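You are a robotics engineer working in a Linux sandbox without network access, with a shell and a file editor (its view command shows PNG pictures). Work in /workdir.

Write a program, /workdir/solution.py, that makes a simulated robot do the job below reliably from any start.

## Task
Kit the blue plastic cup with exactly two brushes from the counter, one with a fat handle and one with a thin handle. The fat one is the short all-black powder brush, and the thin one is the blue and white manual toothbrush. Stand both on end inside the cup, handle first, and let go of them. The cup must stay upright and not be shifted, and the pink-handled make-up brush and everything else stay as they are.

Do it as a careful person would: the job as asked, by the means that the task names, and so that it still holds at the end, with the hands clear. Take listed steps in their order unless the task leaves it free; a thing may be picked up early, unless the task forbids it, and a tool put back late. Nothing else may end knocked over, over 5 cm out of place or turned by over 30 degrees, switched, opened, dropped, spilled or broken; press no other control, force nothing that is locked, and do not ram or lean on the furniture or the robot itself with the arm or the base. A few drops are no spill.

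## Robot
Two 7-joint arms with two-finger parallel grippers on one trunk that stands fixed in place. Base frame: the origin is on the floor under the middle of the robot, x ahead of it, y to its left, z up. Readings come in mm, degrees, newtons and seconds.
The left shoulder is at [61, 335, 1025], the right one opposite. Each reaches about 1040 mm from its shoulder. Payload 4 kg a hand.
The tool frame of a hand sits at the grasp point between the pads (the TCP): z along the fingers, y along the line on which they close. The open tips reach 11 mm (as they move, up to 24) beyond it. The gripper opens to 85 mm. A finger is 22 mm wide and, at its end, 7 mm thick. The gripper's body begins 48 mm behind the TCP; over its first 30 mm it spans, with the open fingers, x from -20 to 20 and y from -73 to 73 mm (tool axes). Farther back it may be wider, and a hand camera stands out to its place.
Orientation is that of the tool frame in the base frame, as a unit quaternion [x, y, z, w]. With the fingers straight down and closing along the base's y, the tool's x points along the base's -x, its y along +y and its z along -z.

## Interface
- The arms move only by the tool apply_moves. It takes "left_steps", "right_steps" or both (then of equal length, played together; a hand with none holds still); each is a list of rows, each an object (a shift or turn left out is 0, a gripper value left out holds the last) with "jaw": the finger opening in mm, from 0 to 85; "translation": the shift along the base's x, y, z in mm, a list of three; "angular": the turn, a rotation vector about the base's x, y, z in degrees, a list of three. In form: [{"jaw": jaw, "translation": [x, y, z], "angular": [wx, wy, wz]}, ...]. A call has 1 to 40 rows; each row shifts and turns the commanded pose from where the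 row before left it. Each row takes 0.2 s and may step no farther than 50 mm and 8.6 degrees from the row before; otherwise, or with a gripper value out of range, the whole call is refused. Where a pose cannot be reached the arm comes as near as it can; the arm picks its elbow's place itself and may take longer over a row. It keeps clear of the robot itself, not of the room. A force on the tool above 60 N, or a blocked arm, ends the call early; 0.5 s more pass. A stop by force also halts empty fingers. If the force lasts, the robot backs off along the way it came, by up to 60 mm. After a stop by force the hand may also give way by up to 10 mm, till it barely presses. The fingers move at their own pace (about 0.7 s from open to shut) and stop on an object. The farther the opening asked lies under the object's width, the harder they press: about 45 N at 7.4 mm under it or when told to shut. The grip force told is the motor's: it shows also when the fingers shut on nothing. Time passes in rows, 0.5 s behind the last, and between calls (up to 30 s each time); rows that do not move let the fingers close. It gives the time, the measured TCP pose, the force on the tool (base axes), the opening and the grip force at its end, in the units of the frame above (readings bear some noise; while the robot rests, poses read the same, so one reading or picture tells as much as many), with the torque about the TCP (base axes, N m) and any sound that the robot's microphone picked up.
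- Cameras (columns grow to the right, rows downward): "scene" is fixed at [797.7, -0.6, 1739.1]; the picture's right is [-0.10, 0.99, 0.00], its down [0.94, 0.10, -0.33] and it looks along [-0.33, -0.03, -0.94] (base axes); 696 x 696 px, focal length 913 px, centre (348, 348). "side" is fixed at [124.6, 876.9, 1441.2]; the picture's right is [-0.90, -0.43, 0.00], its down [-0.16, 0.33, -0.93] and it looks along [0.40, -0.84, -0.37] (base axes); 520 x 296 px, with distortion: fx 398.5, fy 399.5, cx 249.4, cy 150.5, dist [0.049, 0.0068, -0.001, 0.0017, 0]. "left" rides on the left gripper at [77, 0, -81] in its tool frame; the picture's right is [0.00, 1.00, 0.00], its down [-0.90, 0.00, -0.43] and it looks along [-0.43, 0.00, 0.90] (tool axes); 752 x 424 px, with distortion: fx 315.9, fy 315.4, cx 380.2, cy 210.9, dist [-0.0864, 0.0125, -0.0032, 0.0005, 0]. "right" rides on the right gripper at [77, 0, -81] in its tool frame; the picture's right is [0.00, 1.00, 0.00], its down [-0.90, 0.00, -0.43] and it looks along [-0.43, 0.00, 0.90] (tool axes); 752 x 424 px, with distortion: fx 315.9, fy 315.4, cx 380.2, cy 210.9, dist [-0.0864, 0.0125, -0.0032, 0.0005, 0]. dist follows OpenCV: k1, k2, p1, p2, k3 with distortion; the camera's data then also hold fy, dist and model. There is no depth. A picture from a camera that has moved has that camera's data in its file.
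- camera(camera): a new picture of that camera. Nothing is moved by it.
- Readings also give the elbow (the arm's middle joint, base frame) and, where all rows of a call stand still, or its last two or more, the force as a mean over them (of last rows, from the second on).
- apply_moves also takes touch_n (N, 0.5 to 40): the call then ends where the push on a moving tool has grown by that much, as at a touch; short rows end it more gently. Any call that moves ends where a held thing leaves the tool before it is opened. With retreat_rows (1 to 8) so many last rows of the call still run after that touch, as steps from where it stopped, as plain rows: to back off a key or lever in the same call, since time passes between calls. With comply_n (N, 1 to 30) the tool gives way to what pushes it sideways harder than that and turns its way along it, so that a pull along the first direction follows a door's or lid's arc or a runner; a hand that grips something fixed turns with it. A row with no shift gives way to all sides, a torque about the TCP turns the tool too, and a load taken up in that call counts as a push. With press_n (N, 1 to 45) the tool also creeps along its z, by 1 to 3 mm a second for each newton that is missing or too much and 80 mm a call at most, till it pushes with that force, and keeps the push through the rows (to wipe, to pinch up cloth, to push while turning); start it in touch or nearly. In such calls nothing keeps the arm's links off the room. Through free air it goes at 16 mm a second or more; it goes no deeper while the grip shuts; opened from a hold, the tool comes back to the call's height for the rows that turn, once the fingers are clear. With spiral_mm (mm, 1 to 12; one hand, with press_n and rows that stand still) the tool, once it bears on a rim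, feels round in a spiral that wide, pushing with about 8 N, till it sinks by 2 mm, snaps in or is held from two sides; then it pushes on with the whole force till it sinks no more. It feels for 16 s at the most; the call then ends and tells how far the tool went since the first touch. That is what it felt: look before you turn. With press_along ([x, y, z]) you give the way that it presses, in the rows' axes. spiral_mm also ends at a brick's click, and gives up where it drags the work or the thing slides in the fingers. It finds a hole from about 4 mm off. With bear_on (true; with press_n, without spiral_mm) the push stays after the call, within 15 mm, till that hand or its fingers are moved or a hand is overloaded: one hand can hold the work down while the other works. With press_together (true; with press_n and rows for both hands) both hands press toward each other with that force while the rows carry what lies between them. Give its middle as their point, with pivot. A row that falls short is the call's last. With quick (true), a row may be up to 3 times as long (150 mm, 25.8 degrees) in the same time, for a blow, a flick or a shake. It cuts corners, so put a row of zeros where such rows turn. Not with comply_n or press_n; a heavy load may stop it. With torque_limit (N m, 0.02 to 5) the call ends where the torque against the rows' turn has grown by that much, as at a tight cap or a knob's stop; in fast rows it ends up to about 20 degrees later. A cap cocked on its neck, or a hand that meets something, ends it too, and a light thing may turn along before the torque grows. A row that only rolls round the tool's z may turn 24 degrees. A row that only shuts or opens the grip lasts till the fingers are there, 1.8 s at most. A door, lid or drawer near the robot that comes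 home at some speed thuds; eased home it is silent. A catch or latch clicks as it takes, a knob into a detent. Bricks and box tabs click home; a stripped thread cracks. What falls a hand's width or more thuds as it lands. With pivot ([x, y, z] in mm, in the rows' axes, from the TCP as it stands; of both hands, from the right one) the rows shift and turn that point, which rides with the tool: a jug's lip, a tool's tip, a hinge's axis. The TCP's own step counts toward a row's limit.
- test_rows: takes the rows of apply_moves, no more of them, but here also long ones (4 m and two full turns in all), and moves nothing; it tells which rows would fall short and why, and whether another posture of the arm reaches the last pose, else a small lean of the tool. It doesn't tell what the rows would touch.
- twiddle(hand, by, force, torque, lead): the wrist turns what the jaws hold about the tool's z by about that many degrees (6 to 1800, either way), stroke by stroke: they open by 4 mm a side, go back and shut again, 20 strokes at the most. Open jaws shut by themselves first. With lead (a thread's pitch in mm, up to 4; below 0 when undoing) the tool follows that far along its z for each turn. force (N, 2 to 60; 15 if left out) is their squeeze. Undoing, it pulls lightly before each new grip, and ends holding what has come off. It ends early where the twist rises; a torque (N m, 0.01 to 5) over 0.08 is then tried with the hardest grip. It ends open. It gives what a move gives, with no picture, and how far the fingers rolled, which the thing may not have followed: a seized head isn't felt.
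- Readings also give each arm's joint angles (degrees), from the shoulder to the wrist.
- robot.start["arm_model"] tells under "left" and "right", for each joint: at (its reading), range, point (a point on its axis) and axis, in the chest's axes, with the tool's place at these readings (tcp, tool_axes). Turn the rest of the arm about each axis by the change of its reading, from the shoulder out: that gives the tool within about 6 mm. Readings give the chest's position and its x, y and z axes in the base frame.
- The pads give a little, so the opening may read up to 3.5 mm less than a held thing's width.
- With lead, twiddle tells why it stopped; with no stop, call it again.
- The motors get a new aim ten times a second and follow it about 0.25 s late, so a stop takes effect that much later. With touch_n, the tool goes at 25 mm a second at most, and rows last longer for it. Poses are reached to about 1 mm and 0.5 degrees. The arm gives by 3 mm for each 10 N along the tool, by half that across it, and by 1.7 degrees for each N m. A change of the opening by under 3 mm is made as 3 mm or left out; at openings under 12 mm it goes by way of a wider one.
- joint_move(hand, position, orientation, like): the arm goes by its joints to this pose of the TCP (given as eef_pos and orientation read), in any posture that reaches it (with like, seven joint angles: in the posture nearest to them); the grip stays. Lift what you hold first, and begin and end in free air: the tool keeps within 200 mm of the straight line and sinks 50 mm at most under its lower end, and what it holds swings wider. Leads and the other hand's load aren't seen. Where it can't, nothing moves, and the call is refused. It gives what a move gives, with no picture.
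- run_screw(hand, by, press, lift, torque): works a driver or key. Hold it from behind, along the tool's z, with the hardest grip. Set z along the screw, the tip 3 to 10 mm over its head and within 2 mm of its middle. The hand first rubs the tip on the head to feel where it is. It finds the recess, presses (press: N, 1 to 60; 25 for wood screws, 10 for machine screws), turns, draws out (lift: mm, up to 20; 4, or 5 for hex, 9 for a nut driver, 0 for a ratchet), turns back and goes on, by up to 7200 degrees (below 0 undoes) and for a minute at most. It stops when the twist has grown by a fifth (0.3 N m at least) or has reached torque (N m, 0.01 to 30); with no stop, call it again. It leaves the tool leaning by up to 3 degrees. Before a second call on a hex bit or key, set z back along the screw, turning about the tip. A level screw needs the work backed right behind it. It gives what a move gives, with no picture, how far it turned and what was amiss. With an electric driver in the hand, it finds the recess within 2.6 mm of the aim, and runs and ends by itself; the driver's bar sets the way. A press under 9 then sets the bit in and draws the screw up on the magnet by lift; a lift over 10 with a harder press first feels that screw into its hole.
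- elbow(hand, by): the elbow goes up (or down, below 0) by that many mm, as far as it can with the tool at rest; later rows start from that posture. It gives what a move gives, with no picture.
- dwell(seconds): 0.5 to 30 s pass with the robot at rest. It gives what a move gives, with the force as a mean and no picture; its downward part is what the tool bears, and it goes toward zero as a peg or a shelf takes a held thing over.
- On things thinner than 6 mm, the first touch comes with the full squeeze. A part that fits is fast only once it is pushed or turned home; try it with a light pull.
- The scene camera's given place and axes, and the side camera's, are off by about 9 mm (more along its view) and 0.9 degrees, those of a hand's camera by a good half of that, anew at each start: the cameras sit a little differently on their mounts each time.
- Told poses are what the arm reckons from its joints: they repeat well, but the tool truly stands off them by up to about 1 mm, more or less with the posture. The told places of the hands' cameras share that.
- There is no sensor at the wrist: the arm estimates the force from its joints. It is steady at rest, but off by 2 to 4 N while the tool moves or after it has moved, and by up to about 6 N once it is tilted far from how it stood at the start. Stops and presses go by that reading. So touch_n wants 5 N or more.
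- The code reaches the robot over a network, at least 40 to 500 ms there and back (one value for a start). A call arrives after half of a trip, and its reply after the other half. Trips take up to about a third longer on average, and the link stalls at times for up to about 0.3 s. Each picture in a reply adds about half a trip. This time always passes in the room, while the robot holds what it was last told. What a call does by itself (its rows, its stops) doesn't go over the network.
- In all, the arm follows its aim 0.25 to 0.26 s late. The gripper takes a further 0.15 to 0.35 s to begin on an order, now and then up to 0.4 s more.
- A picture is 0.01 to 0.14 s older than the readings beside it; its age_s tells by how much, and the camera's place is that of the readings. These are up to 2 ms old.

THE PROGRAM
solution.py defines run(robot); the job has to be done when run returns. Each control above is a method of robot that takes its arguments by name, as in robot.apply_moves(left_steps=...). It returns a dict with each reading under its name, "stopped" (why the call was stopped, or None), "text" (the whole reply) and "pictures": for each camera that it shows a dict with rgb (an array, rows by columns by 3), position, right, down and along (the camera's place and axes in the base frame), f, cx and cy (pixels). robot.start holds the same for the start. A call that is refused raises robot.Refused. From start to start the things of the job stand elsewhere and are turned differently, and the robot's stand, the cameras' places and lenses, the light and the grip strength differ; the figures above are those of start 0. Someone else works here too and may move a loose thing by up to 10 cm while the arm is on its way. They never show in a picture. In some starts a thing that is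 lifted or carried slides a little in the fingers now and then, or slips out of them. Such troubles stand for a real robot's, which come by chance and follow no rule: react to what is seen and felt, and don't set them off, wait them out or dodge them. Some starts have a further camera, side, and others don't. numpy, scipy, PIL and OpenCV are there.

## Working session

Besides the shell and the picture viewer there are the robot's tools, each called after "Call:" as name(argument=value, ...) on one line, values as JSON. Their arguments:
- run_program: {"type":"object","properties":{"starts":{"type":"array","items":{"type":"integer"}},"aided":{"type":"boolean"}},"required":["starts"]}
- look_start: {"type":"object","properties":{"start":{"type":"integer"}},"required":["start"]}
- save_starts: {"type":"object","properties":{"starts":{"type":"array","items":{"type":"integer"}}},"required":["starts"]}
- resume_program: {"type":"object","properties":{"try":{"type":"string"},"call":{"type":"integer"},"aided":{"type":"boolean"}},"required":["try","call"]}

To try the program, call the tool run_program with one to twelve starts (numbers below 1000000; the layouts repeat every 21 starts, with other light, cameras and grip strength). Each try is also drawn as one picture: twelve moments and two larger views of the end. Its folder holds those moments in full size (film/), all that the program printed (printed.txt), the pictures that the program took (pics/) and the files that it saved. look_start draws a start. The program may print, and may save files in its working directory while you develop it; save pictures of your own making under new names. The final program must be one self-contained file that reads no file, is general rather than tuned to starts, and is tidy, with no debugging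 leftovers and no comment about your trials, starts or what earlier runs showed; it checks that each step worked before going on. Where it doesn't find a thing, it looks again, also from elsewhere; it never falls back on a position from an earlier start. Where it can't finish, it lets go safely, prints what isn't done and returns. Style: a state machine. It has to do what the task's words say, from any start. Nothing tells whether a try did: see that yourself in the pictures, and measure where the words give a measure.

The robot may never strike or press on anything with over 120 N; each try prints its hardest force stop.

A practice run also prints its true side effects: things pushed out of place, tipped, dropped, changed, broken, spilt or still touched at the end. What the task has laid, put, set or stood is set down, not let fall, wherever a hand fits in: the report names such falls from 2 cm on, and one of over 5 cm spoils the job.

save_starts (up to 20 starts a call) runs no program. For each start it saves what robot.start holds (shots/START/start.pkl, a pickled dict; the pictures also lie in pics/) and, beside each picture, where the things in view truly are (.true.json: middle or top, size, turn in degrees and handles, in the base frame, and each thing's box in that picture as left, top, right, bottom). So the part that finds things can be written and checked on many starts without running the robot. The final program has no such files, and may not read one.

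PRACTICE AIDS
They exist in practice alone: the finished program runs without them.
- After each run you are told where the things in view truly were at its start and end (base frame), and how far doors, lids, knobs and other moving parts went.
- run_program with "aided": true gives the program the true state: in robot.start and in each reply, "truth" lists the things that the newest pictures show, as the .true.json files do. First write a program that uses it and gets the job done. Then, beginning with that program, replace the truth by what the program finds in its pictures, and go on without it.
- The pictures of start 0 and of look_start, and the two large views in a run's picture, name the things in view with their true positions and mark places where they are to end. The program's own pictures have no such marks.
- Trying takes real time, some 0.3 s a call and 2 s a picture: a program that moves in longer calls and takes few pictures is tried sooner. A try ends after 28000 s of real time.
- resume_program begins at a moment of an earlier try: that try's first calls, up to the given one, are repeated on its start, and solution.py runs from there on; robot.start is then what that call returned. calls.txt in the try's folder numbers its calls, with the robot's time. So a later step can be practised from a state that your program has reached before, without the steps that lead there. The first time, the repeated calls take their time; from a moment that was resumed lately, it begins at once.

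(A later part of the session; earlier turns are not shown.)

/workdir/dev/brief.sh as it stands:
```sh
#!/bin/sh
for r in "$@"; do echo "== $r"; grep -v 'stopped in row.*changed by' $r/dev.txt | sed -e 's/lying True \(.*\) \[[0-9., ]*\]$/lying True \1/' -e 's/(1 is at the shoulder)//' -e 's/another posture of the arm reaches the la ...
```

Call:
run_program(starts=[106,108,109,110,111,112,113,114,116,117,119,120], aided=true)

```text
start 106: the program ran to its end; ended at 201 s after 100 calls; force stops 0; side effects: none; picture: runs/012_start106/film.png
truly, at the start (base frame, mm): toothbrush middle [697.0, 143.0, 866.0], turned -11.0 degrees; beaker top [790.0, 205.0, 864.0], turned 92.0 degrees; powder brush middle [664.0, -70.0, 872.0], turned -91.0 degrees; makeup brush middle [675.0, 22.0, 876.0], turned 0.0 degrees
truly, at the end (base frame, mm): toothbrush middle [808.0, 191.0, 940.0], turned -70.0 degrees; beaker top [790.0, 205.0, 864.0], turned 92.0 degrees; powder brush middle [799.0, 208.0, 926.0], turned 52.0 degrees
truly, parts that move: top vanity drawer slides from 0 (shut) to 575 (open) mm: 0 at the start, 0 to 0 on the way, 0 at the end; dryer switch slides from 0 (shut) to 16 (open) mm: -0 at the start, -0 to -0 on the way, -0 at the end
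The powder brush stands in the cup.
The toothbrush stands in the cup.

start 108: the program ran to its end; ended at 183 s after 100 calls; force stops 0; side effects: none; picture: runs/012_start108/film.png
truly, at the start (base frame, mm): toothbrush middle [747.0, 93.0, 866.0], turned -11.0 degrees; beaker top [681.0, 44.0, 864.0], turned -178.0 degrees; powder brush middle [714.0, -120.0, 872.0], turned -91.0 degrees; plastic cup middle [681.0, 44.0, 910.0], turned -178.0 degrees
truly, at the end (base frame, mm): toothbrush middle [665.0, 36.0, 943.0], turned -65.0 degrees; beaker top [681.0, 44.0, 864.0], turned -178.0 degrees; powder brush middle [687.0, 45.0, 925.0], turned 139.0 degrees
truly, parts that move: top vanity drawer slides from 0 (shut) to 575 (open) mm: 0 at the start, 0 to 0 on the way, 0 at the end; second vanity drawer slides from 0 (shut) to 575 (open) mm: 0 at the start, 0 to 0 on the way, 0 at the end; dryer switch slides from 0 (shut) to 16 (open) mm: -0 at the start, -0 to -0 on the way, -0 at the end
The powder brush stands in the cup.
The toothbrush stands in the cup.

start 109: the program ran to its end; ended at 198 s after 100 calls; force stops 0; side effects: none; picture: runs/012_start109/film.png
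truly, at the start (base frame, mm): toothbrush middle [747.0, 93.0, 866.0], turned -11.0 degrees; beaker top [661.0, 63.0, 864.0], turned -67.0 degrees; powder brush middle [714.0, -120.0, 872.0], turned -91.0 degrees; plastic cup middle [661.0, 63.0, 910.0], turned -67.0 degrees; makeup brush middle [725.0, -28.0, 876.0], turned 0.0 degrees
truly, at the end (base frame, mm): toothbrush middle [661.0, 44.0, 941.0], turned -63.0 degrees; beaker top [661.0, 64.0, 864.0], turned -67.0 degrees; powder brush middle [668.0, 70.0, 926.0], turned 136.0 degrees
truly, parts that move: top vanity drawer slides from 0 (shut) to 575 (open) mm: 0 at the start, 0 to 0 on the way, 0 at the end; second vanity drawer slides from 0 (shut) to 575 (open) mm: 0 at the start, 0 to 0 on the way, 0 at the end; dryer switch slides from 0 (shut) to 16 (open) mm: -0 at the start, -0 to -0 on the way, -0 at the end
The powder brush stands in the cup.
The toothbrush stands in the cup.

start 110: the program ran to its end; ended at 216 s after 116 calls; force stops 0; side effects: none; picture: runs/012_start110/film.png
truly, at the start (base frame, mm): toothbrush middle [747.0, 93.0, 866.0], turned -11.0 degrees; beaker top [800.0, -208.0, 864.0], turned 23.0 degrees; powder brush middle [714.0, -120.0, 872.0], turned -91.0 degrees; plastic cup middle [800.0, -208.0, 910.0], turned 23.0 degrees; makeup brush middle [725.0, -28.0, 876.0], turned 0.0 degrees
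truly, at the end (base frame, mm): toothbrush middle [803.0, -193.0, 950.0], turned -58.0 degrees; beaker top [800.0, -208.0, 864.0], turned 23.0 degrees; powder brush middle [809.0, -204.0, 926.0], turned 110.0 degrees
truly, parts that move: top vanity drawer slides from 0 (shut) to 575 (open) mm: 0 at the start, 0 to 0 on the way, 0 at the end; second vanity drawer slides from 0 (shut) to 575 (open) mm: 0 at the start, 0 to 0 on the way, 0 at the end; toothbrush button slides from 0 (shut) to 2 (open) mm: -0 at the start, -0 to -0 on the way, -0 at the end; dryer switch slides from 0 (shut) to 16 (open) mm: -0 at the start, -0 to -0 on the way, -0 at the end; third vanity drawer slides from 0 (shut) to 575 (open) mm: 0 at the start, 0 to 0 on the way, 0 at the end
The powder brush stands in the cup.
The toothbrush stands in the cup.

start 111: the program ran to its end; ended at 227 s after 112 calls; force stops 0; side effects: none; picture: runs/012_start111/film.png
truly, at the start (base frame, mm): toothbrush middle [747.0, 93.0, 866.0], turned -11.0 degrees; beaker top [856.0, -104.0, 864.0], turned 15.0 degrees; powder brush middle [714.0, -120.0, 872.0], turned -91.0 degrees
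truly, at the end (base frame, mm): toothbrush middle [842.0, -114.0, 942.0], turned -54.0 degrees; beaker top [856.0, -104.0, 864.0], turned 15.0 degrees; powder brush middle [867.0, -106.0, 926.0], turned 109.0 degrees
truly, parts that move: top vanity drawer slides from 0 (shut) to 575 (open) mm: 0 at the start, 0 to 0 on the way, 0 at the end; second vanity drawer slides from 0 (shut) to 575 (open) mm: 0 at the start, 0 to 0 on the way, 0 at the end; dryer switch slides from 0 (shut) to 16 (open) mm: -0 at the start, -0 to -0 on the way, -0 at the end; toothbrush button slides from 0 (shut) to 2 (open) mm: -0 at the start, -0 to -0 on the way, -0 at the end
The powder brush stands in the cup.
The toothbrush stands in the cup.

start 112: the program ran to its end; ended at 223 s after 118 calls; force stops 0; side effects: none; picture: runs/012_start112/film.png
truly, at the start (base frame, mm): toothbrush middle [697.0, 143.0, 866.0], turned -11.0 degrees; beaker top [779.0, 145.0, 864.0], turned 146.0 degrees; powder brush middle [664.0, -70.0, 872.0], turned -91.0 degrees; makeup brush middle [675.0, 22.0, 876.0], turned 0.0 degrees; plastic cup middle [779.0, 145.0, 910.0], turned 146.0 degrees
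truly, at the end (base frame, mm): toothbrush middle [789.0, 124.0, 940.0], turned -103.0 degrees; beaker top [779.0, 145.0, 864.0], turned 146.0 degrees; powder brush middle [785.0, 146.0, 925.0], turned 43.0 degrees
truly, parts that move: top vanity drawer slides from 0 (shut) to 575 (open) mm: 0 at the start, 0 to 0 on the way, 0 at the end; dryer switch slides from 0 (shut) to 16 (open) mm: -0 at the start, -0 to -0 on the way, -0 at the end
The powder brush stands in the cup.
The toothbrush stands in the cup.

start 113: the program ran to its end; ended at 196 s after 101 calls; force stops 0; side effects: none; picture: runs/012_start113/film.png
truly, at the start (base frame, mm): toothbrush middle [697.0, 93.0, 866.0], turned -11.0 degrees; beaker top [610.0, 62.0, 864.0], turned -118.0 degrees; powder brush middle [664.0, -120.0, 872.0], turned -91.0 degrees; plastic cup middle [610.0, 62.0, 910.0], turned -118.0 degrees; makeup brush middle [675.0, -28.0, 876.0], turned 0.0 degrees
truly, at the end (base frame, mm): toothbrush middle [620.0, 47.0, 942.0], turned -11.0 degrees; beaker top [610.0, 62.0, 864.0], turned -118.0 degrees; powder brush middle [619.0, 69.0, 927.0], turned 144.0 degrees
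truly, parts that move: top vanity drawer slides from 0 (shut) to 575 (open) mm: 0 at the start, 0 to 0 on the way, 0 at the end; second vanity drawer slides from 0 (shut) to 575 (open) mm: 0 at the start, 0 to 0 on the way, 0 at the end; dryer switch slides from 0 (shut) to 16 (open) mm: -0 at the start, -0 to -0 on the way, -0 at the end
The powder brush stands in the cup.
The toothbrush stands in the cup.

start 114: the program ran to its end; ended at 187 s after 100 calls; force stops 0; side effects: none; picture: runs/012_start114/film.png
truly, at the start (base frame, mm): toothbrush middle [697.0, 93.0, 866.0], turned -11.0 degrees; beaker top [630.0, 56.0, 864.0], turned -83.0 degrees; powder brush middle [664.0, -120.0, 872.0], turned -91.0 degrees; plastic cup middle [630.0, 56.0, 910.0], turned -83.0 degrees; makeup brush middle [675.0, -28.0, 876.0], turned 0.0 degrees
truly, at the end (base frame, mm): toothbrush middle [625.0, 35.0, 940.0], turned -131.0 degrees; beaker top [630.0, 56.0, 864.0], turned -83.0 degrees; powder brush middle [639.0, 58.0, 926.0], turned 148.0 degrees
truly, parts that move: top vanity drawer slides from 0 (shut) to 575 (open) mm: 0 at the start, 0 to 0 on the way, 0 at the end; second vanity drawer slides from 0 (shut) to 575 (open) mm: 0 at the start, 0 to 0 on the way, 0 at the end; dryer switch slides from 0 (shut) to 16 (open) mm: -0 at the start, -0 to -0 on the way, -0 at the end
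The powder brush stands in the cup.
The toothbrush stands in the cup.

start 116: the program ran to its end; ended at 433 s after 199 calls; force stops 0; side effects: none; picture: runs/012_start116/film.png
truly, at the start (base frame, mm): toothbrush middle [697.0, 43.0, 866.0], turned -11.0 degrees; beaker top [771.0, 63.0, 864.0], turned 48.0 degrees; powder brush middle [664.0, -170.0, 872.0], turned -91.0 degrees; makeup brush middle [675.0, -78.0, 876.0], turned 0.0 degrees
truly, at the end (base frame, mm): toothbrush middle [749.0, 79.0, 949.0], turned -40.0 degrees; beaker top [771.0, 63.0, 864.0], turned 48.0 degrees; powder brush middle [777.0, 69.0, 926.0], turned 129.0 degrees
truly, parts that move: top vanity drawer slides from 0 (shut) to 575 (open) mm: 0 at the start, 0 to 0 on the way, 0 at the end; dryer switch slides from 0 (shut) to 16 (open) mm: -0 at the start, -0 to -0 on the way, -0 at the end; second vanity drawer slides from 0 (shut) to 575 (open) mm: 0 at the start, 0 to 0 on the way, 0 at the end
Setback in TAKE: stopped in row 6 (left hand): the held thing left the tool; the commanded pose is now the measured one
Setback in TAKE: stopped in row 5 (left hand): the held thing left the tool; the commanded pose is now the measured one
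The powder brush stands in the cup.
The toothbrush stands in the cup.

start 117: the program ran to its end; ended at 377 s after 173 calls; force stops 0; side effects: none; picture: runs/012_start117/film.png
truly, at the start (base frame, mm): toothbrush middle [697.0, 43.0, 866.0], turned -11.0 degrees; beaker top [792.0, 80.0, 864.0], turned -48.0 degrees; powder brush middle [664.0, -170.0, 872.0], turned -91.0 degrees; plastic cup middle [792.0, 80.0, 910.0], turned -48.0 degrees
truly, at the end (base frame, mm): toothbrush middle [805.0, 67.0, 942.0], turned -9.0 degrees; beaker top [792.0, 80.0, 864.0], turned -48.0 degrees; powder brush middle [805.0, 82.0, 927.0], turned 95.0 degrees
truly, parts that move: top vanity drawer slides from 0 (shut) to 575 (open) mm: 0 at the start, 0 to 0 on the way, 0 at the end; dryer switch slides from 0 (shut) to 16 (open) mm: -0 at the start, -0 to -0 on the way, -0 at the end
Setback in TAKE: stopped in row 5 (left hand): the held thing left the tool; the commanded pose is now the measured one
Setback in CARRY: stopped in row 4 (left hand): the held thing left the tool; the commanded pose is now the measured one
The powder brush stands in the cup.
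The toothbrush stands in the cup.

start 119: the program ran to its end; ended at 239 s after 128 calls; force stops 0; side effects: none; picture: runs/012_start119/film.png
truly, at the start (base frame, mm): toothbrush middle [697.0, 93.0, 866.0], turned -11.0 degrees; beaker top [768.0, 60.0, 864.0], turned -113.0 degrees; powder brush middle [664.0, -120.0, 872.0], turned -91.0 degrees; makeup brush middle [675.0, -28.0, 876.0], turned 0.0 degrees
truly, at the end (base frame, mm): toothbrush middle [784.0, 79.0, 940.0], turned -44.0 degrees; beaker top [768.0, 60.0, 864.0], turned -113.0 degrees; powder brush middle [774.0, 57.0, 925.0], turned 99.0 degrees
truly, parts that move: top vanity drawer slides from 0 (shut) to 575 (open) mm: 0 at the start, 0 to 0 on the way, 0 at the end; dryer switch slides from 0 (shut) to 16 (open) mm: -0 at the start, -0 to -0 on the way, -0 at the end
Setback in TAKE: stopped in row 6 (left hand): the held thing left the tool; the commanded pose is now the measured one
The powder brush stands in the cup.
The toothbrush stands in the cup.

start 120: the program ran to its end; ended at 232 s after 131 calls; force stops 0; side effects: none; picture: runs/012_start120/film.png
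truly, at the start (base frame, mm): toothbrush middle [697.0, 93.0, 866.0], turned -11.0 degrees; beaker top [610.0, 45.0, 864.0], turned 69.0 degrees; powder brush middle [664.0, -120.0, 872.0], turned -91.0 degrees; plastic cup middle [610.0, 45.0, 910.0], turned 69.0 degrees; makeup brush middle [675.0, -28.0, 876.0], turned 0.0 degrees
truly, at the end (base frame, mm): toothbrush middle [612.0, 27.0, 942.0], turned -27.0 degrees; beaker top [610.0, 45.0, 864.0], turned 69.0 degrees; powder brush middle [619.0, 48.0, 926.0], turned 139.0 degrees
truly, parts that move: top vanity drawer slides from 0 (shut) to 575 (open) mm: 0 at the start, 0 to 0 on the way, 0 at the end; second vanity drawer slides from 0 (shut) to 575 (open) mm: 0 at the start, 0 to 0 on the way, 0 at the end; dryer switch slides from 0 (shut) to 16 (open) mm: -0 at the start, -0 to -0 on the way, -0 at the end; third vanity drawer slides from 0 (shut) to 575 (open) mm: 0 at the start, 0 to 0 on the way, 0 at the end
The powder brush stands in the cup.
The toothbrush stands in the cup.
```

```bash
cd /workdir; dev/brief.sh runs/012_start116 runs/012_start117 runs/012_start119 | awk '/^==/{p=0;print} /toothbrush t=/{p=1} p' | grep -v '^ standing\|cup None' | cut -c1-190
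```

```text
== runs/012_start116
PLAN toothbrush t=131.7 pic#20
 test_rows: left hand would fall short: row 7, 8, 9, 10, 11 (row 7: joint 7 at its end ; short by 8.0 mm and 8.0 degrees; other posture)
 ('left', False, 135, 48, 0) room 11.9
APPROACH toothbrush t=146.2 pic#20
 test_rows: left hand would fall short: row 6, 7, 8, 9, 10, 11 (row 6: joint 7 at its end ; short by 4.0 mm and 3.0 degrees; other posture)
 lying True [701. 31.7 866. ] 90.2 err [ 4. -11.3 -0. ] tilt 90.0 true 89
 lying True [700.6 40.9 866. ] 90.1 err [ 3.6 -2.1 -0. ] tilt 90.0 true 89
TAKE toothbrush t=165.7 pic#22
 touch_down 860.284498149401 [-0. -0.4 7.1] counter 859.5
 lies_at True [-0.2 -0.1 0.1] 0.69 n167 s115
 stopped: stopped in row 6 (left hand): the held thing left the tool; the commanded pose is now the measured one t 179.3
 gap 0.0 tcp [700.1 92.3 942.2] F [0.9, -0.1, 0.6] off 
RECOVER toothbrush t=179.3 pic#23
SURVEY toothbrush t=180.6 pic#23
 test_rows: left hand would fall short: row 14 (row 14: joint 1, 5, 7 at its end ; short by 3.0 mm and 5.0 degrees; other posture)
 lying True [714. 43.7 866.4] 88.3 err [ -4. -10.3 0.4] tilt 90.0 true 89
PLAN toothbrush t=197.6 pic#25
 ('right', True, 70, 56, 0) room 8.2
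APPROACH toothbrush t=209.4 pic#25
 lying True [714.3 51.9 866.4] 88.1 err [-3.7 -2.1 0.4] tilt 90.0 true 89
 lying True [714.9 51.3 866.5] 88.5 err [-3.1 -2.7 0.5] tilt 90.0 true 89
TAKE toothbrush t=221.4 pic#27
 touch_down 859.6402047346266 [-1. 0.4 6. ] counter 859.9
 lies_at True [ 0. -0.1 0.2] 0.74 n172 s128
 gap 9.9 tcp [714.5 23. 942.4] F [1.5, 0.0, -0.9] off 
LAY_DOWN toothbrush t=235.1 pic#28
 touch_down 861.3571696013146 [0.5 0.8 8.9] counter 859.8
SURVEY toothbrush t=250.7 pic#28
 lying True [655.4 52.7 866.3] 89.1 err [ -4.6 -10.3 0.3] tilt 90.0 true 89
PLAN toothbrush t=261.1 pic#30
 test_rows: left hand would fall short: row 7, 8, 9, 10, 11 (row 7: joint 7 at its end ; short by 8.0 mm and 8.0 degrees; other posture)
 ('left', False, 128, 48, 0) room 46.4
APPROACH toothbrush t=275.4 pic#30
 test_rows: left hand would fall short: row 7, 8, 9, 10, 11 (row 7: joint 7 at its end ; short by 8.0 mm and 8.0 degrees; other posture)
 lying True [656.2 60.7 866.3] 89.2 err [-3.8 -2.3 0.3] tilt 90.0 true 89
 lying True [656.7 61. 866.3] 89.4 err [-3.3 -2. 0.3] tilt 90.0 true 89
TAKE toothbrush t=294.1 pic#32
 touch_down 860.3135419077776 [ 0.3 -0.1 7.8] counter 859.8
 lies_at True [-0.3 0.1 0.3] 0.74 n178 s131
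 stopped: stopped in row 5 (left hand): the held thing left the tool; the commanded pose is now the measured one t 308.2
 gap 0.0 tcp [657.2 106.1 937. ] F [2.2, 0.0, 1.2] off 
RECOVER toothbrush t=308.2 pic#33
SURVEY toothbrush t=309.4 pic#33
 test_rows: left hand would fall short: row 14 (row 14: joint 1, 5, 7 at its end ; short by 4.0 mm and 5.0 degrees; other posture)
 lying True [638.4 64.3 866.4] 88.8 err [ 3.4 -0.7 0.4] tilt 90.0 true 89
PLAN toothbrush t=326.4 pic#35
 test_rows: left hand would fall short: row 7, 8, 9, 10, 11 (row 7: joint 7 at its end ; short by 6.0 mm and 7.0 degrees; other posture)
 ('left', False, 128, 48, 0) room 66.4
APPROACH toothbrush t=340.1 pic#35
 test_rows: left hand would fall short: row 7, 8, 9, 10, 11 (row 7: joint 7 at its end ; short by 7.0 mm and 8.0 degrees; other posture)
 lying True [639.6 63.2 866.4] 88.8 err [ 4.6 -1.8 0.4] tilt 90.0 true 89
 lying True [639.4 63.9 866.4] 88.6 err [ 4.4 -1.1 0.4] tilt 90.0 true 89
TAKE toothbrush t=358.6 pic#37
 touch_down 860.1537786890124 [0. 0.6 7.4] counter 859.9
 lies_at True [-0.2 -0.2 0.1] 0.71 n175 s124
 gap 5.9 tcp [640.4 107.9 941.3] F [0.9, 0.8, -0.3] off 
CARRY toothbrush t=372.6 pic#38
 way 2.8 az -39 [-15.3 0. 2. -1.8 -0.1 2.3] q [149.9, -59.6, 79.0, 79.7, -102.3, -54.6, -20.9]
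AIM toothbrush t=386.1 pic#38
 held 2.2 [-0.4 -1. 0.4 0.9 -0.1 0. -0.5 0.3] 0.73 n180 s132 / [-0.4 -1.1 0.4 1.2 0.1 0. -0.3 0.1] 0.75 n183 s137 err [-2.8 -3.7 0.2] tilt 5.3 true 174
 way 2.8 az -39 [-15.3 0. 2. -1.8 -0.1 2.3] q [150.8, -59.1, 79.5, 78.5, -103.0, -56.2, -20.7]
LOWER toothbrush t=392.5 pic#40
 held 0.6 [ 0. 0.2 -0. 0.3 -0.1 -0.1 -0.1 0.2] 0.78 n131 s102 / [-0. 0.3 -0.1 0.4 0. -0.1 -0.1 0.3] 0.74 n126 s93 err [-2.9 -4.2 1.1] tilt 2.3 true 177
 gap 5.9 tcp [739.1 86.1 995.3] F [1.7, 0.6, 3.3] off [-0.4 0. -0.6]
RELEASE toothbrush t=404.4 pic#42
VERIFY toothbrush t=410.0 pic#42
SURVEY toothbrush t=424.5 pic#45
FINISH toothbrush t=424.5 pic#45
real 573 cpu 87
== runs/012_start117
PLAN toothbrush t=121.3 pic#20
 ('left', False, 128, 48, 0) room 11.1
APPROACH toothbrush t=136.5 pic#20
 lying True [700.1 41. 866.5] 90.2 err [ 3.1 -2. 0.5] tilt 90.0 true 89
 lying True [700.4 40.9 866.5] 90.1 err [ 3.4 -2.1 0.5] tilt 90.0 true 89
TAKE toothbrush t=148.6 pic#22
 touch_down 860.4711085754975 [0.2 0.1 7.1] counter 860.0
 lies_at False [ 1.3 -0.3 -0. ] 0.13 n31 s4
 gap 26.8 tcp [700.5 85.9 893.5] F [-2.1, 0.1, -0.2] off 
APPROACH toothbrush t=158.7 pic#23
 lying True [695.6 131. 866.5] 89.8 err [ 3.6 -2. 0.5] tilt 90.0 true 89
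PLAN toothbrush t=164.7 pic#24
 ('left', False, 128, 48, 0) room 69.3
APPROACH toothbrush t=164.7 pic#24
 lying True [695.8 131.5 866.5] 89.7 err [ 3.8 -1.5 0.5] tilt 90.0 true 89
 lying True [696.1 131.6 866.5] 89.6 err [ 4.1 -1.4 0.5] tilt 90.0 true 89
TAKE toothbrush t=184.5 pic#26
 touch_down 860.4306164639995 [ 0.1 -0.2 6.7] counter 860.0
 lies_at True [-0.3 0.1 0.2] 0.70 n170 s119
 stopped: stopped in row 5 (left hand): the held thing left the tool; the commanded pose is now the measured one t 198.6
 gap 0.0 tcp [696.5 176.7 940.7] F [-2.2, -0.3, -1.4] off 
RECOVER toothbrush t=198.6 pic#27
SURVEY toothbrush t=200.0 pic#27
 lying True [706.8 134. 866.8] 89.7 err [-1.2 -2. -1.2] tilt 90.0 true 88
PLAN toothbrush t=210.6 pic#29
 ('left', False, 128, 56, 0) room 24.2
APPROACH toothbrush t=225.5 pic#29
 lying True [707.8 135.3 866.8] 89.4 err [-0.2 -0.7 -1.2] tilt 90.0 true 88
 lying True [707.9 134.8 866.8] 89.7 err [-0.1 -1.2 -1.2] tilt 90.0 true 88
TAKE toothbrush t=237.6 pic#31
 touch_down 860.49290852489 [0.3 0.1 6.8] counter 860.3
 lies_at True [ 0.1 -0.1 -0. ] 0.63 n165 s104
 gap 6.0 tcp [708.1 177.9 943.1] F [-2.1, -1.5, -3.0] off 
CARRY toothbrush t=252.0 pic#32
 stopped: stopped in row 4 (left hand): the held thing left the tool; the commanded pose is now the measured one t 255.4
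 way 5.5 az 12 [-0.6 0.9 9.7 6.9 -0.5 9. ] q [2.7, 52.7, 15.7, 37.4, -46.2, 94.6, 95.1]
RECOVER toothbrush t=255.4 pic#32
SURVEY toothbrush t=256.8 pic#32
 lying True [702.3 161.5 866.9] 90.0 err [ 2.3 -1.5 -0.1] tilt 90.0 true 89
PLAN toothbrush t=266.9 pic#34
 ('left', False, 128, 48, 0) room 13.9
APPROACH toothbrush t=278.8 pic#34
 lying True [703.3 161.7 866.9] 90.0 err [ 3.3 -1.3 -0.1] tilt 90.0 true 89
 lying True [703.5 162.4 867. ] 90.2 err [ 3.5 -0.6 -0. ] tilt 90.0 true 89
TAKE toothbrush t=290.4 pic#36
 touch_down 860.6021034217401 [-0. 0.8 6.4] counter 860.4
 lies_at True [ 0.3 -0.2 1. ] 0.80 n195 s155
 gap 6.0 tcp [704.1 207.5 942.4] F [-0.6, 2.3, -1.1] off 
CARRY toothbrush t=305.0 pic#37
 way 2.3 az -37 [-13.3 -10.5 2.9 4.2 1.5 1.7] q [31.0, 38.3, 44.6, 58.4, -60.8, 61.0, -128.9]
AIM toothbrush t=320.5 pic#37
 held 17.3 [-0.1 -0.1 0.1 0.2 0.5 -0.1 -0.7 0.1] 0.46 n124 s57 / [ -0.8 -7.8 0.6 0.4 -0.6 -0.7 0.6 180.3] 0.70 n167 s117 err [-2. -4.4 0.8] tilt 5.4 true 175
 way 2.3 az -37 [-13.3 -10.5 2.9 4.2 1.5 1.7] q [28.0, 43.6, 46.8, 42.6, -55.8, 73.9, -141.5]
AIM toothbrush t=327.5 pic#39
 held 3.8 [-0. 0.1 0. -0. -0.1 -0.4 0.1 0.1] 0.70 n164 s115 / [ -0.2 -2. 0.1 -7.6 0.6 -0.6 -0.5 179.9] 0.72 n180 s130 err [-2. -5.3 -6.8] tilt 1.3 true 177
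 way 2.3 az -37 [-13.3 -10.5 2.9 4.2 1.5 1.7] q [25.9, 45.5, 47.0, 35.2, -55.3, 78.8, -146.2]
LOWER toothbrush t=334.2 pic#41
 held 1.9 [-0.2 0.3 0.1 -0.3 0.5 0.5 -0.2 0.1] 0.64 n126 s80 / [-0.1 0.9 -0. 8.4 -0.2 0.5 0.1 0.3] 0.65 n147 s96 err [-2.4 -5.3 1.5] tilt 4.7 true 174
 gap 6.0 tcp [ 770.5 86.9 1008.9] F [-0.9, 0.3, -1.2] off [ 0.1 0.6 -1.2]
RELEASE toothbrush t=346.6 pic#43
VERIFY toothbrush t=352.5 pic#43
SURVEY toothbrush t=367.4 pic#46
FINISH toothbrush t=367.4 pic#46
real 530 cpu 85
== runs/012_start119
PLAN toothbrush t=99.1 pic#20
 ('left', False, 128, 48, 0) room 35.2
APPROACH toothbrush t=115.5 pic#20
 lying True [701. 92.7 866.5] 90.1 err [ 4. -0.3 0.5] tilt 90.0 true 89
 lying True [700.7 93. 866.5] 90.2 err [ 3.7 -0. 0.5] tilt 90.0 true 89
TAKE toothbrush t=126.1 pic#22
 touch_down 859.8585174969861 [ 0.6 -0.4 6.4] counter 860.0
 lies_at True [-0. -0.3 0.1] 0.69 n168 s117
 stopped: stopped in row 6 (left hand): the held thing left the tool; the commanded pose is now the measured one t 137.7
 gap 0.0 tcp [700.5 137.9 941.2] F [-1.4, -0.4, -1.4] off 
RECOVER toothbrush t=137.7 pic#23
SURVEY toothbrush t=138.7 pic#23
 lying True [699.7 105.7 866.4] 89.4 err [ 3.7 -0.3 0.4] tilt 90.0 true 89
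PLAN toothbrush t=147.6 pic#25
 ('left', False, 128, 48, 0) room 45.2
APPROACH toothbrush t=161.9 pic#25
 lying True [700.4 106. 866.5] 89.4 err [ 4.4 -0. 0.5] tilt 90.0 true 89
 lying True [699.9 106. 866.5] 89.2 err [ 3.9 -0. 0.5] tilt 90.0 true 89
TAKE toothbrush t=171.7 pic#27
 touch_down 859.7894776026078 [ 0.1 -0. 6.6] counter 860.0
 lies_at True [ 0.2 -0.3 0.1] 0.69 n168 s116
 gap 6.1 tcp [700.5 151. 940.8] F [-1.3, 0.1, -2.9] off 
CARRY toothbrush t=183.2 pic#28
 way 2.7 az -39 [-17. 1.8 2.1 3.2 2.4 0. ] q [37.7, 42.0, 63.0, 60.7, -74.7, 70.9, -123.8]
AIM toothbrush t=197.5 pic#28
 held 4.9 [-0.5 -1.9 0.4 0.1 -0.6 0.1 0.6 0.8] 0.75 n189 s142 / [ -0.4 -2.9 0.4 1.2 -0. 0. -0.1 180.1] 0.76 n190 s145 err [-1.5 -2.2 1.1] tilt 2.5 true 178
 way 3.2 az -39 [-17. 1.8 2.1 3.2 2.4 0. ] q [37.0, 42.8, 63.2, 57.7, -73.3, 72.9, -126.6]
LOWER toothbrush t=202.9 pic#30
 held 0.6 [ 0.1 -0.4 -0.1 0.2 0.2 -0. -0.4 0.2] 0.72 n149 s108 / [ 0.1 -1.4 -0.1 -0. 0.9 -0. -0.9 -0.1] 0.75 n152 s114 err [-1.7 -2.6 0.9] tilt 3.8 true 177
 gap 6.1 tcp [749.5 85.4 999.4] F [-0.2, -0.5, -1.4] off [-0. 0.8 0.7]
RELEASE toothbrush t=213.9 pic#32
VERIFY toothbrush t=218.7 pic#32
SURVEY toothbrush t=231.1 pic#35
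FINISH toothbrush t=231.1 pic#35
real 397 cpu 63
```

```bash
cd /workdir && ls && wc -l src/* && cat dev/build.sh && cat src/a_geometry.py src/b_models.py
```

```text
__pycache__
dev
pics
runs
shots
solution.py
src
src_v1
start0
view
   83 src/a_geometry.py
  142 src/b_models.py
  164 src/c_vision.py
  146 src/d_find.py
   85 src/e_scene.py
  216 src/f_plan.py
  133 src/g_rig.py
  398 src/h_job.py
 1367 total
#!/bin/sh
cd /workdir
if [ "$1" = final ]; then cat src/*.py > solution.py; else cat src/*.py dev/wrap.py > solution.py; fi
python3 -m py_compile solution.py && wc -l solution.py
"""Stand the powder brush and the toothbrush, handle first, in the blue cup.

Lengths are in mm and angles in degrees, in the robot's base frame. A pose is a
4 x 4 matrix. A brush's frame has its origin at the end of the handle (the foot)
and its z towards the bristles; the cup's frame sits under the middle of its base.
"""
from collections import Counter, namedtuple
from copy import copy
from dataclasses import dataclass
from enum import Enum, auto
from functools import lru_cache
from itertools import islice, product

import cv2
import numpy as np
from scipy.spatial import ConvexHull
from scipy.spatial.transform import Rotation

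UP = np.array([0.0, 0.0, 1.0])


# ---------------------------------------------------------------- geometry

def unit(vector):
    return vector / (np.linalg.norm(vector, axis=-1, keepdims=True) + 1e-12)


def heading(azimuth):
    return np.array([np.cos(np.radians(azimuth)), np.sin(np.radians(azimuth)), 0.0])


def azimuth_of(vector):
    return float(np.degrees(np.arctan2(vector[1], vector[0])))


def turn(rotation_vector):
    return cv2.Rodrigues(np.radians(np.asarray(rotation_vector, float)))[0]


def turn_between(a, b):
    """The least rotation vector that takes direction a to direction b."""
    axis = np.cross(a, b)
    return unit(axis) * np.degrees(np.arctan2(np.linalg.norm(axis), a @ b))


def pose(position=(0, 0, 0), rotation=np.eye(3)):
    result = np.zeros((*np.shape(position)[:-1], 4, 4))
    result[..., :3, :3], result[..., :3, 3], result[..., 3, 3] = rotation, position, 1
    return result


def moved(frame, points):
    return np.asarray(points) @ frame[:3, :3].T + frame[:3, 3]


def spread(frames, points):
    """The same points, carried by each of several poses."""
    frames = np.asarray(frames, np.float32)
    return points @ frames[..., :3, :3].swapaxes(-1, -2) + frames[..., None, :3, 3]


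def shifted(frame, shift):
    return pose(frame[..., :3, 3] + shift, frame[..., :3, :3])


def distance(a, b):
    return float(np.linalg.norm(a - b))


def turned(frame, pivot, rotation_vector):
    rotation = turn(rotation_vector)
    return pose(pivot - rotation @ pivot, rotation) @ frame


def rolled(frame, angle):
    return frame @ pose(rotation=turn(UP * angle))


def pointing(azimuth, dip):
    """Tool axes for fingers that point dip degrees under level, with the camera on top."""
    return turn([0, 0, azimuth]) @ turn([0, 90 + dip, 0]) @ turn([0, 0, 180])


# ---------------------------------------------------------------- shapes

def lathe(profile, sides=24):
    """Corner points of a convex part, from its rings: (z, radius) or (z, radius along x, radius along y)."""
    angles = np.linspace(0, 2 * np.pi, sides, endpoint=False)
    return np.array([[r[0] * np.cos(a), r[-1] * np.sin(a), z] for z, *r in profile for a in angles])


def block(x, y, z):
    return np.array(list(product(x, y, z)), float)


def link(start, end, radius, half_width):
    """Corner points of a gripper link between two pins, given as (y, z)."""
    angles = np.linspace(0, 2 * np.pi, 16, endpoint=False)
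    return np.array([[x, y + radius * np.cos(a), z + radius * np.sin(a)]
                     for x in (-half_width, half_width) for y, z in (start, end) for a in angles])


def tip_reach(gap):
    """How far the finger tips stand beyond the TCP at this opening."""
    return np.sqrt(57.5 ** 2 - (gap / 2 - 5.7) ** 2) - 33.0


def finger_parts(gap):
    """Convex parts of both fingers, in the tool frame. The first ten show in the hand's camera."""
    face, tip = gap / 2 + 0.15, tip_reach(gap) - 0.7
    inner_pin, outer_pin, root = (face + 8.1, tip - 44.6), (face + 25.8, tip - 50.7), (13.2, -77.5)
    crank = np.radians(33.2) - np.arcsin((gap / 2 - 5.7) / 57.5)
    knuckle = (30.6 + 31.7 * np.cos(crank), -83.5 + 31.7 * np.sin(crank))
    pad_rim = ((10.9, 37.4), (10.9, 4.4), (9.6, 1.3), (6.5, 0))
    bone_rim = ((6, 5), (13.4, 8.3), (6, 44), (13.4, 44))
    finger = [
        np.array([[side * x, y, tip - back] for x, back in pad_rim
                  for side in (-1, 1) for y in (face, face + 6.6)]),
        np.array([[x, face + y, tip - back] for y, back in bone_rim for x in (-7.2, 7.2)]),
        link(inner_pin, outer_pin, 6.8, 6),
        link(inner_pin, root, 6.1, 11.5),
        link(outer_pin, knuckle, 5.8, 12.2),
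        link(np.average([inner_pin, root], 0, (0.55, 0.45)), root, 6, 19.5),
        link(knuckle, (30.6, -83.5), 7, 7),
    ]
    return [part * (1, side, 1) for part in finger for side in (1, -1)]


HAND_PARTS = [
    block((-18, 18), (-42, 42), (-95, -63)),          # palm
    lathe([(-85, 38), (-130, 46), (-340, 46)], 12),   # housing and wrist
    block((62, 98), (-25, 25), (-108, -72)),          # camera
    block((35, 75), (-7, 7), (-122, -90)),            # its bracket
    block((35, 82), (-45, 45), (-168, -140)),         # sensor housing behind the camera
    block((-56, -33), (-18, 18), (-125, -81)),        # box opposite the camera
]


def pad_corners(gap):
    """Both pads as plain blocks, which is how they meet things."""
    return [block((-11, 11), (side * gap / 2, side * (gap / 2 + 7)), (tip_reach(gap) - 37.5, tip_reach(gap)))
            for side in (1, -1)]


@lru_cache(maxsize=None)
def hand_points(gap):
    """Points on the hand's surface in the tool frame, dense at the tips and sparse at the wrist."""
    points = []
    for part in pad_corners(gap) + finger_parts(gap)[2:] + HAND_PARTS:
        for a, b, c in part[ConvexHull(part).simplices]:
            steps = int(max(np.linalg.norm(b - a), np.linalg.norm(c - a)) / 4) + 1
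            i, j = np.tril_indices(steps + 1)
            points.append(a + np.outer(i - j, b - a) / steps + np.outer(j, c - a) / steps)
    points = np.vstack(points)
    spacing = np.select([points[:, 2] > z for z in (-30, -90, -170)], (4, 9, 18), 36)[:, None]
    cells = np.hstack([np.floor(points / spacing), spacing])
    outermost = np.argsort(-np.linalg.norm(points[:, :2], axis=1))
    kept = outermost[np.unique(cells[outermost], axis=0, return_index=True)[1]]
    return np.vstack([points[kept], *pad_corners(gap)]).astype(np.float32)


CAMERA_IN_TOOL = pose((76.7, 0.3, -81.2), turn([0, -25.5, 0]) @ turn([0, 0, 90]))

CUP_HEIGHT, CUP_FLOOR, CUP_WALL = 100.0, 4.0, 3.0
CUP_BASE_RADIUS, CUP_RIM_RADIUS = 27.7, 36.0
CUP_PARTS = [lathe([(-1, CUP_BASE_RADIUS - 2), (2, CUP_BASE_RADIUS), (CUP_HEIGHT, CUP_RIM_RADIUS)], 60)]
CUP_MOUTH = lathe([(CUP_HEIGHT, CUP_RIM_RADIUS - CUP_WALL)], 60)


@dataclass(eq=False)
class Brush:
    """What is known of one kind of brush, and how it is best held."""
    name: str
    sections: tuple      # the rings of its convex parts, from the foot on
    marks: tuple         # coloured patches on two opposite sides: map, the axis they face along, corners
    rolls: tuple         # turns about its axis in which it may lie, and that look different
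    rest: tuple          # height of its axis over the counter at the foot and at the tip
    lying_map: str       # the picture map in which it stands out on the counter
    raised_map: str      # the same against any background
    levels: tuple        # the least that its handle and its head read in lying_map
    stations: tuple      # how far from the foot the pads may end, best first
    dip: float           # best slope of the fingers as they take it
    lean: float          # best lean away from the hand as it is let go in the cup
    widths: tuple        # range of the finger gap while it is held
    opening: float       # finger gap for taking it
    release: float       # finger gap for letting go in the cup

    def __post_init__(self):
        self.parts = [lathe(section, 16) for section in self.sections]
        self.profile = np.vstack(self.sections).T[:2]
        self.length = self.profile[0, -1]
        stations = np.linspace(0, self.length, 36)
        self.spine, self.radii = np.outer(stations, UP), self.radius(stations)

    def radius(self, station):
        return np.interp(station, *self.profile)

    def lying(self, middle, azimuth, counter, roll=0):
        """Its pose on the counter, with the bristles towards azimuth."""
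        foot = np.array([middle[0], middle[1], counter + self.rest[0]]) - heading(azimuth) * self.length / 2
        rise = np.degrees((self.rest[1] - self.rest[0]) / self.length)
        return pose(foot, turn(UP * azimuth) @ turn([0, 90 - rise, 0]) @ turn(UP * roll))


POWDER_BRUSH = Brush(
    name='powder brush',
    sections=(((-1, 5), (1, 7), (4, 7.6), (86, 8.6)),
              ((86, 8.6), (100, 13.5), (110, 15.5), (118, 13.5), (125, 8), (128, 3))),
    marks=(), rolls=(0,), rest=(8.0, 16.0), lying_map='black', raised_map='black', levels=(0.35, 0.6),
    stations=(87, 80, 70, 55), dip=40, lean=12, widths=(14, 24), opening=38, release=24)
TOOTHBRUSH = Brush(
    name='toothbrush',
    sections=(((-1, 1.5, 1.2), (5, 4.4, 3.8), (15, 6.1, 4.9), (35, 6.8, 5.4), (62, 6.6, 5.5), (82, 5.8, 5.0),
               (102, 4.3, 4.0), (122, 2.8, 2.9)),
              ((122, 2.8, 2.9), (134, 2.7, 2.5)),
              ((134, 2.7, 2.5), (150, 5.1, 2.3), (160, 5.7, 2.2), (168, 4.9, 2.1), (173, 1.8, 1.5))),
    marks=(('dark', 1, lathe(((2, 0.5), (10, 3.3), (24, 4.8), (38, 4.4), (52, 2.6), (64, 0.5)), 2) + (0, 4.3, 0)),
           ('blue', 0, block([4.5], (2.5, 13.3), (150.8, 154))),
           ('blue', 0, block([4.5], (2.5, 13.3), (159.7, 162.8))),
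           ('blue', 0, block([3.0], (2.5, 13.3), (168.6, 170.8)))),
    rolls=(0, 90, 180, 270), rest=(6.5, 6.5), lying_map='blue', raised_map='colour', levels=(0.1, 0.6),
    stations=(128, 135, 118, 95, 70, 50), dip=48, lean=4, widths=(2.5, 17), opening=27, release=20)
BRUSHES = (POWDER_BRUSH, TOOTHBRUSH)
```

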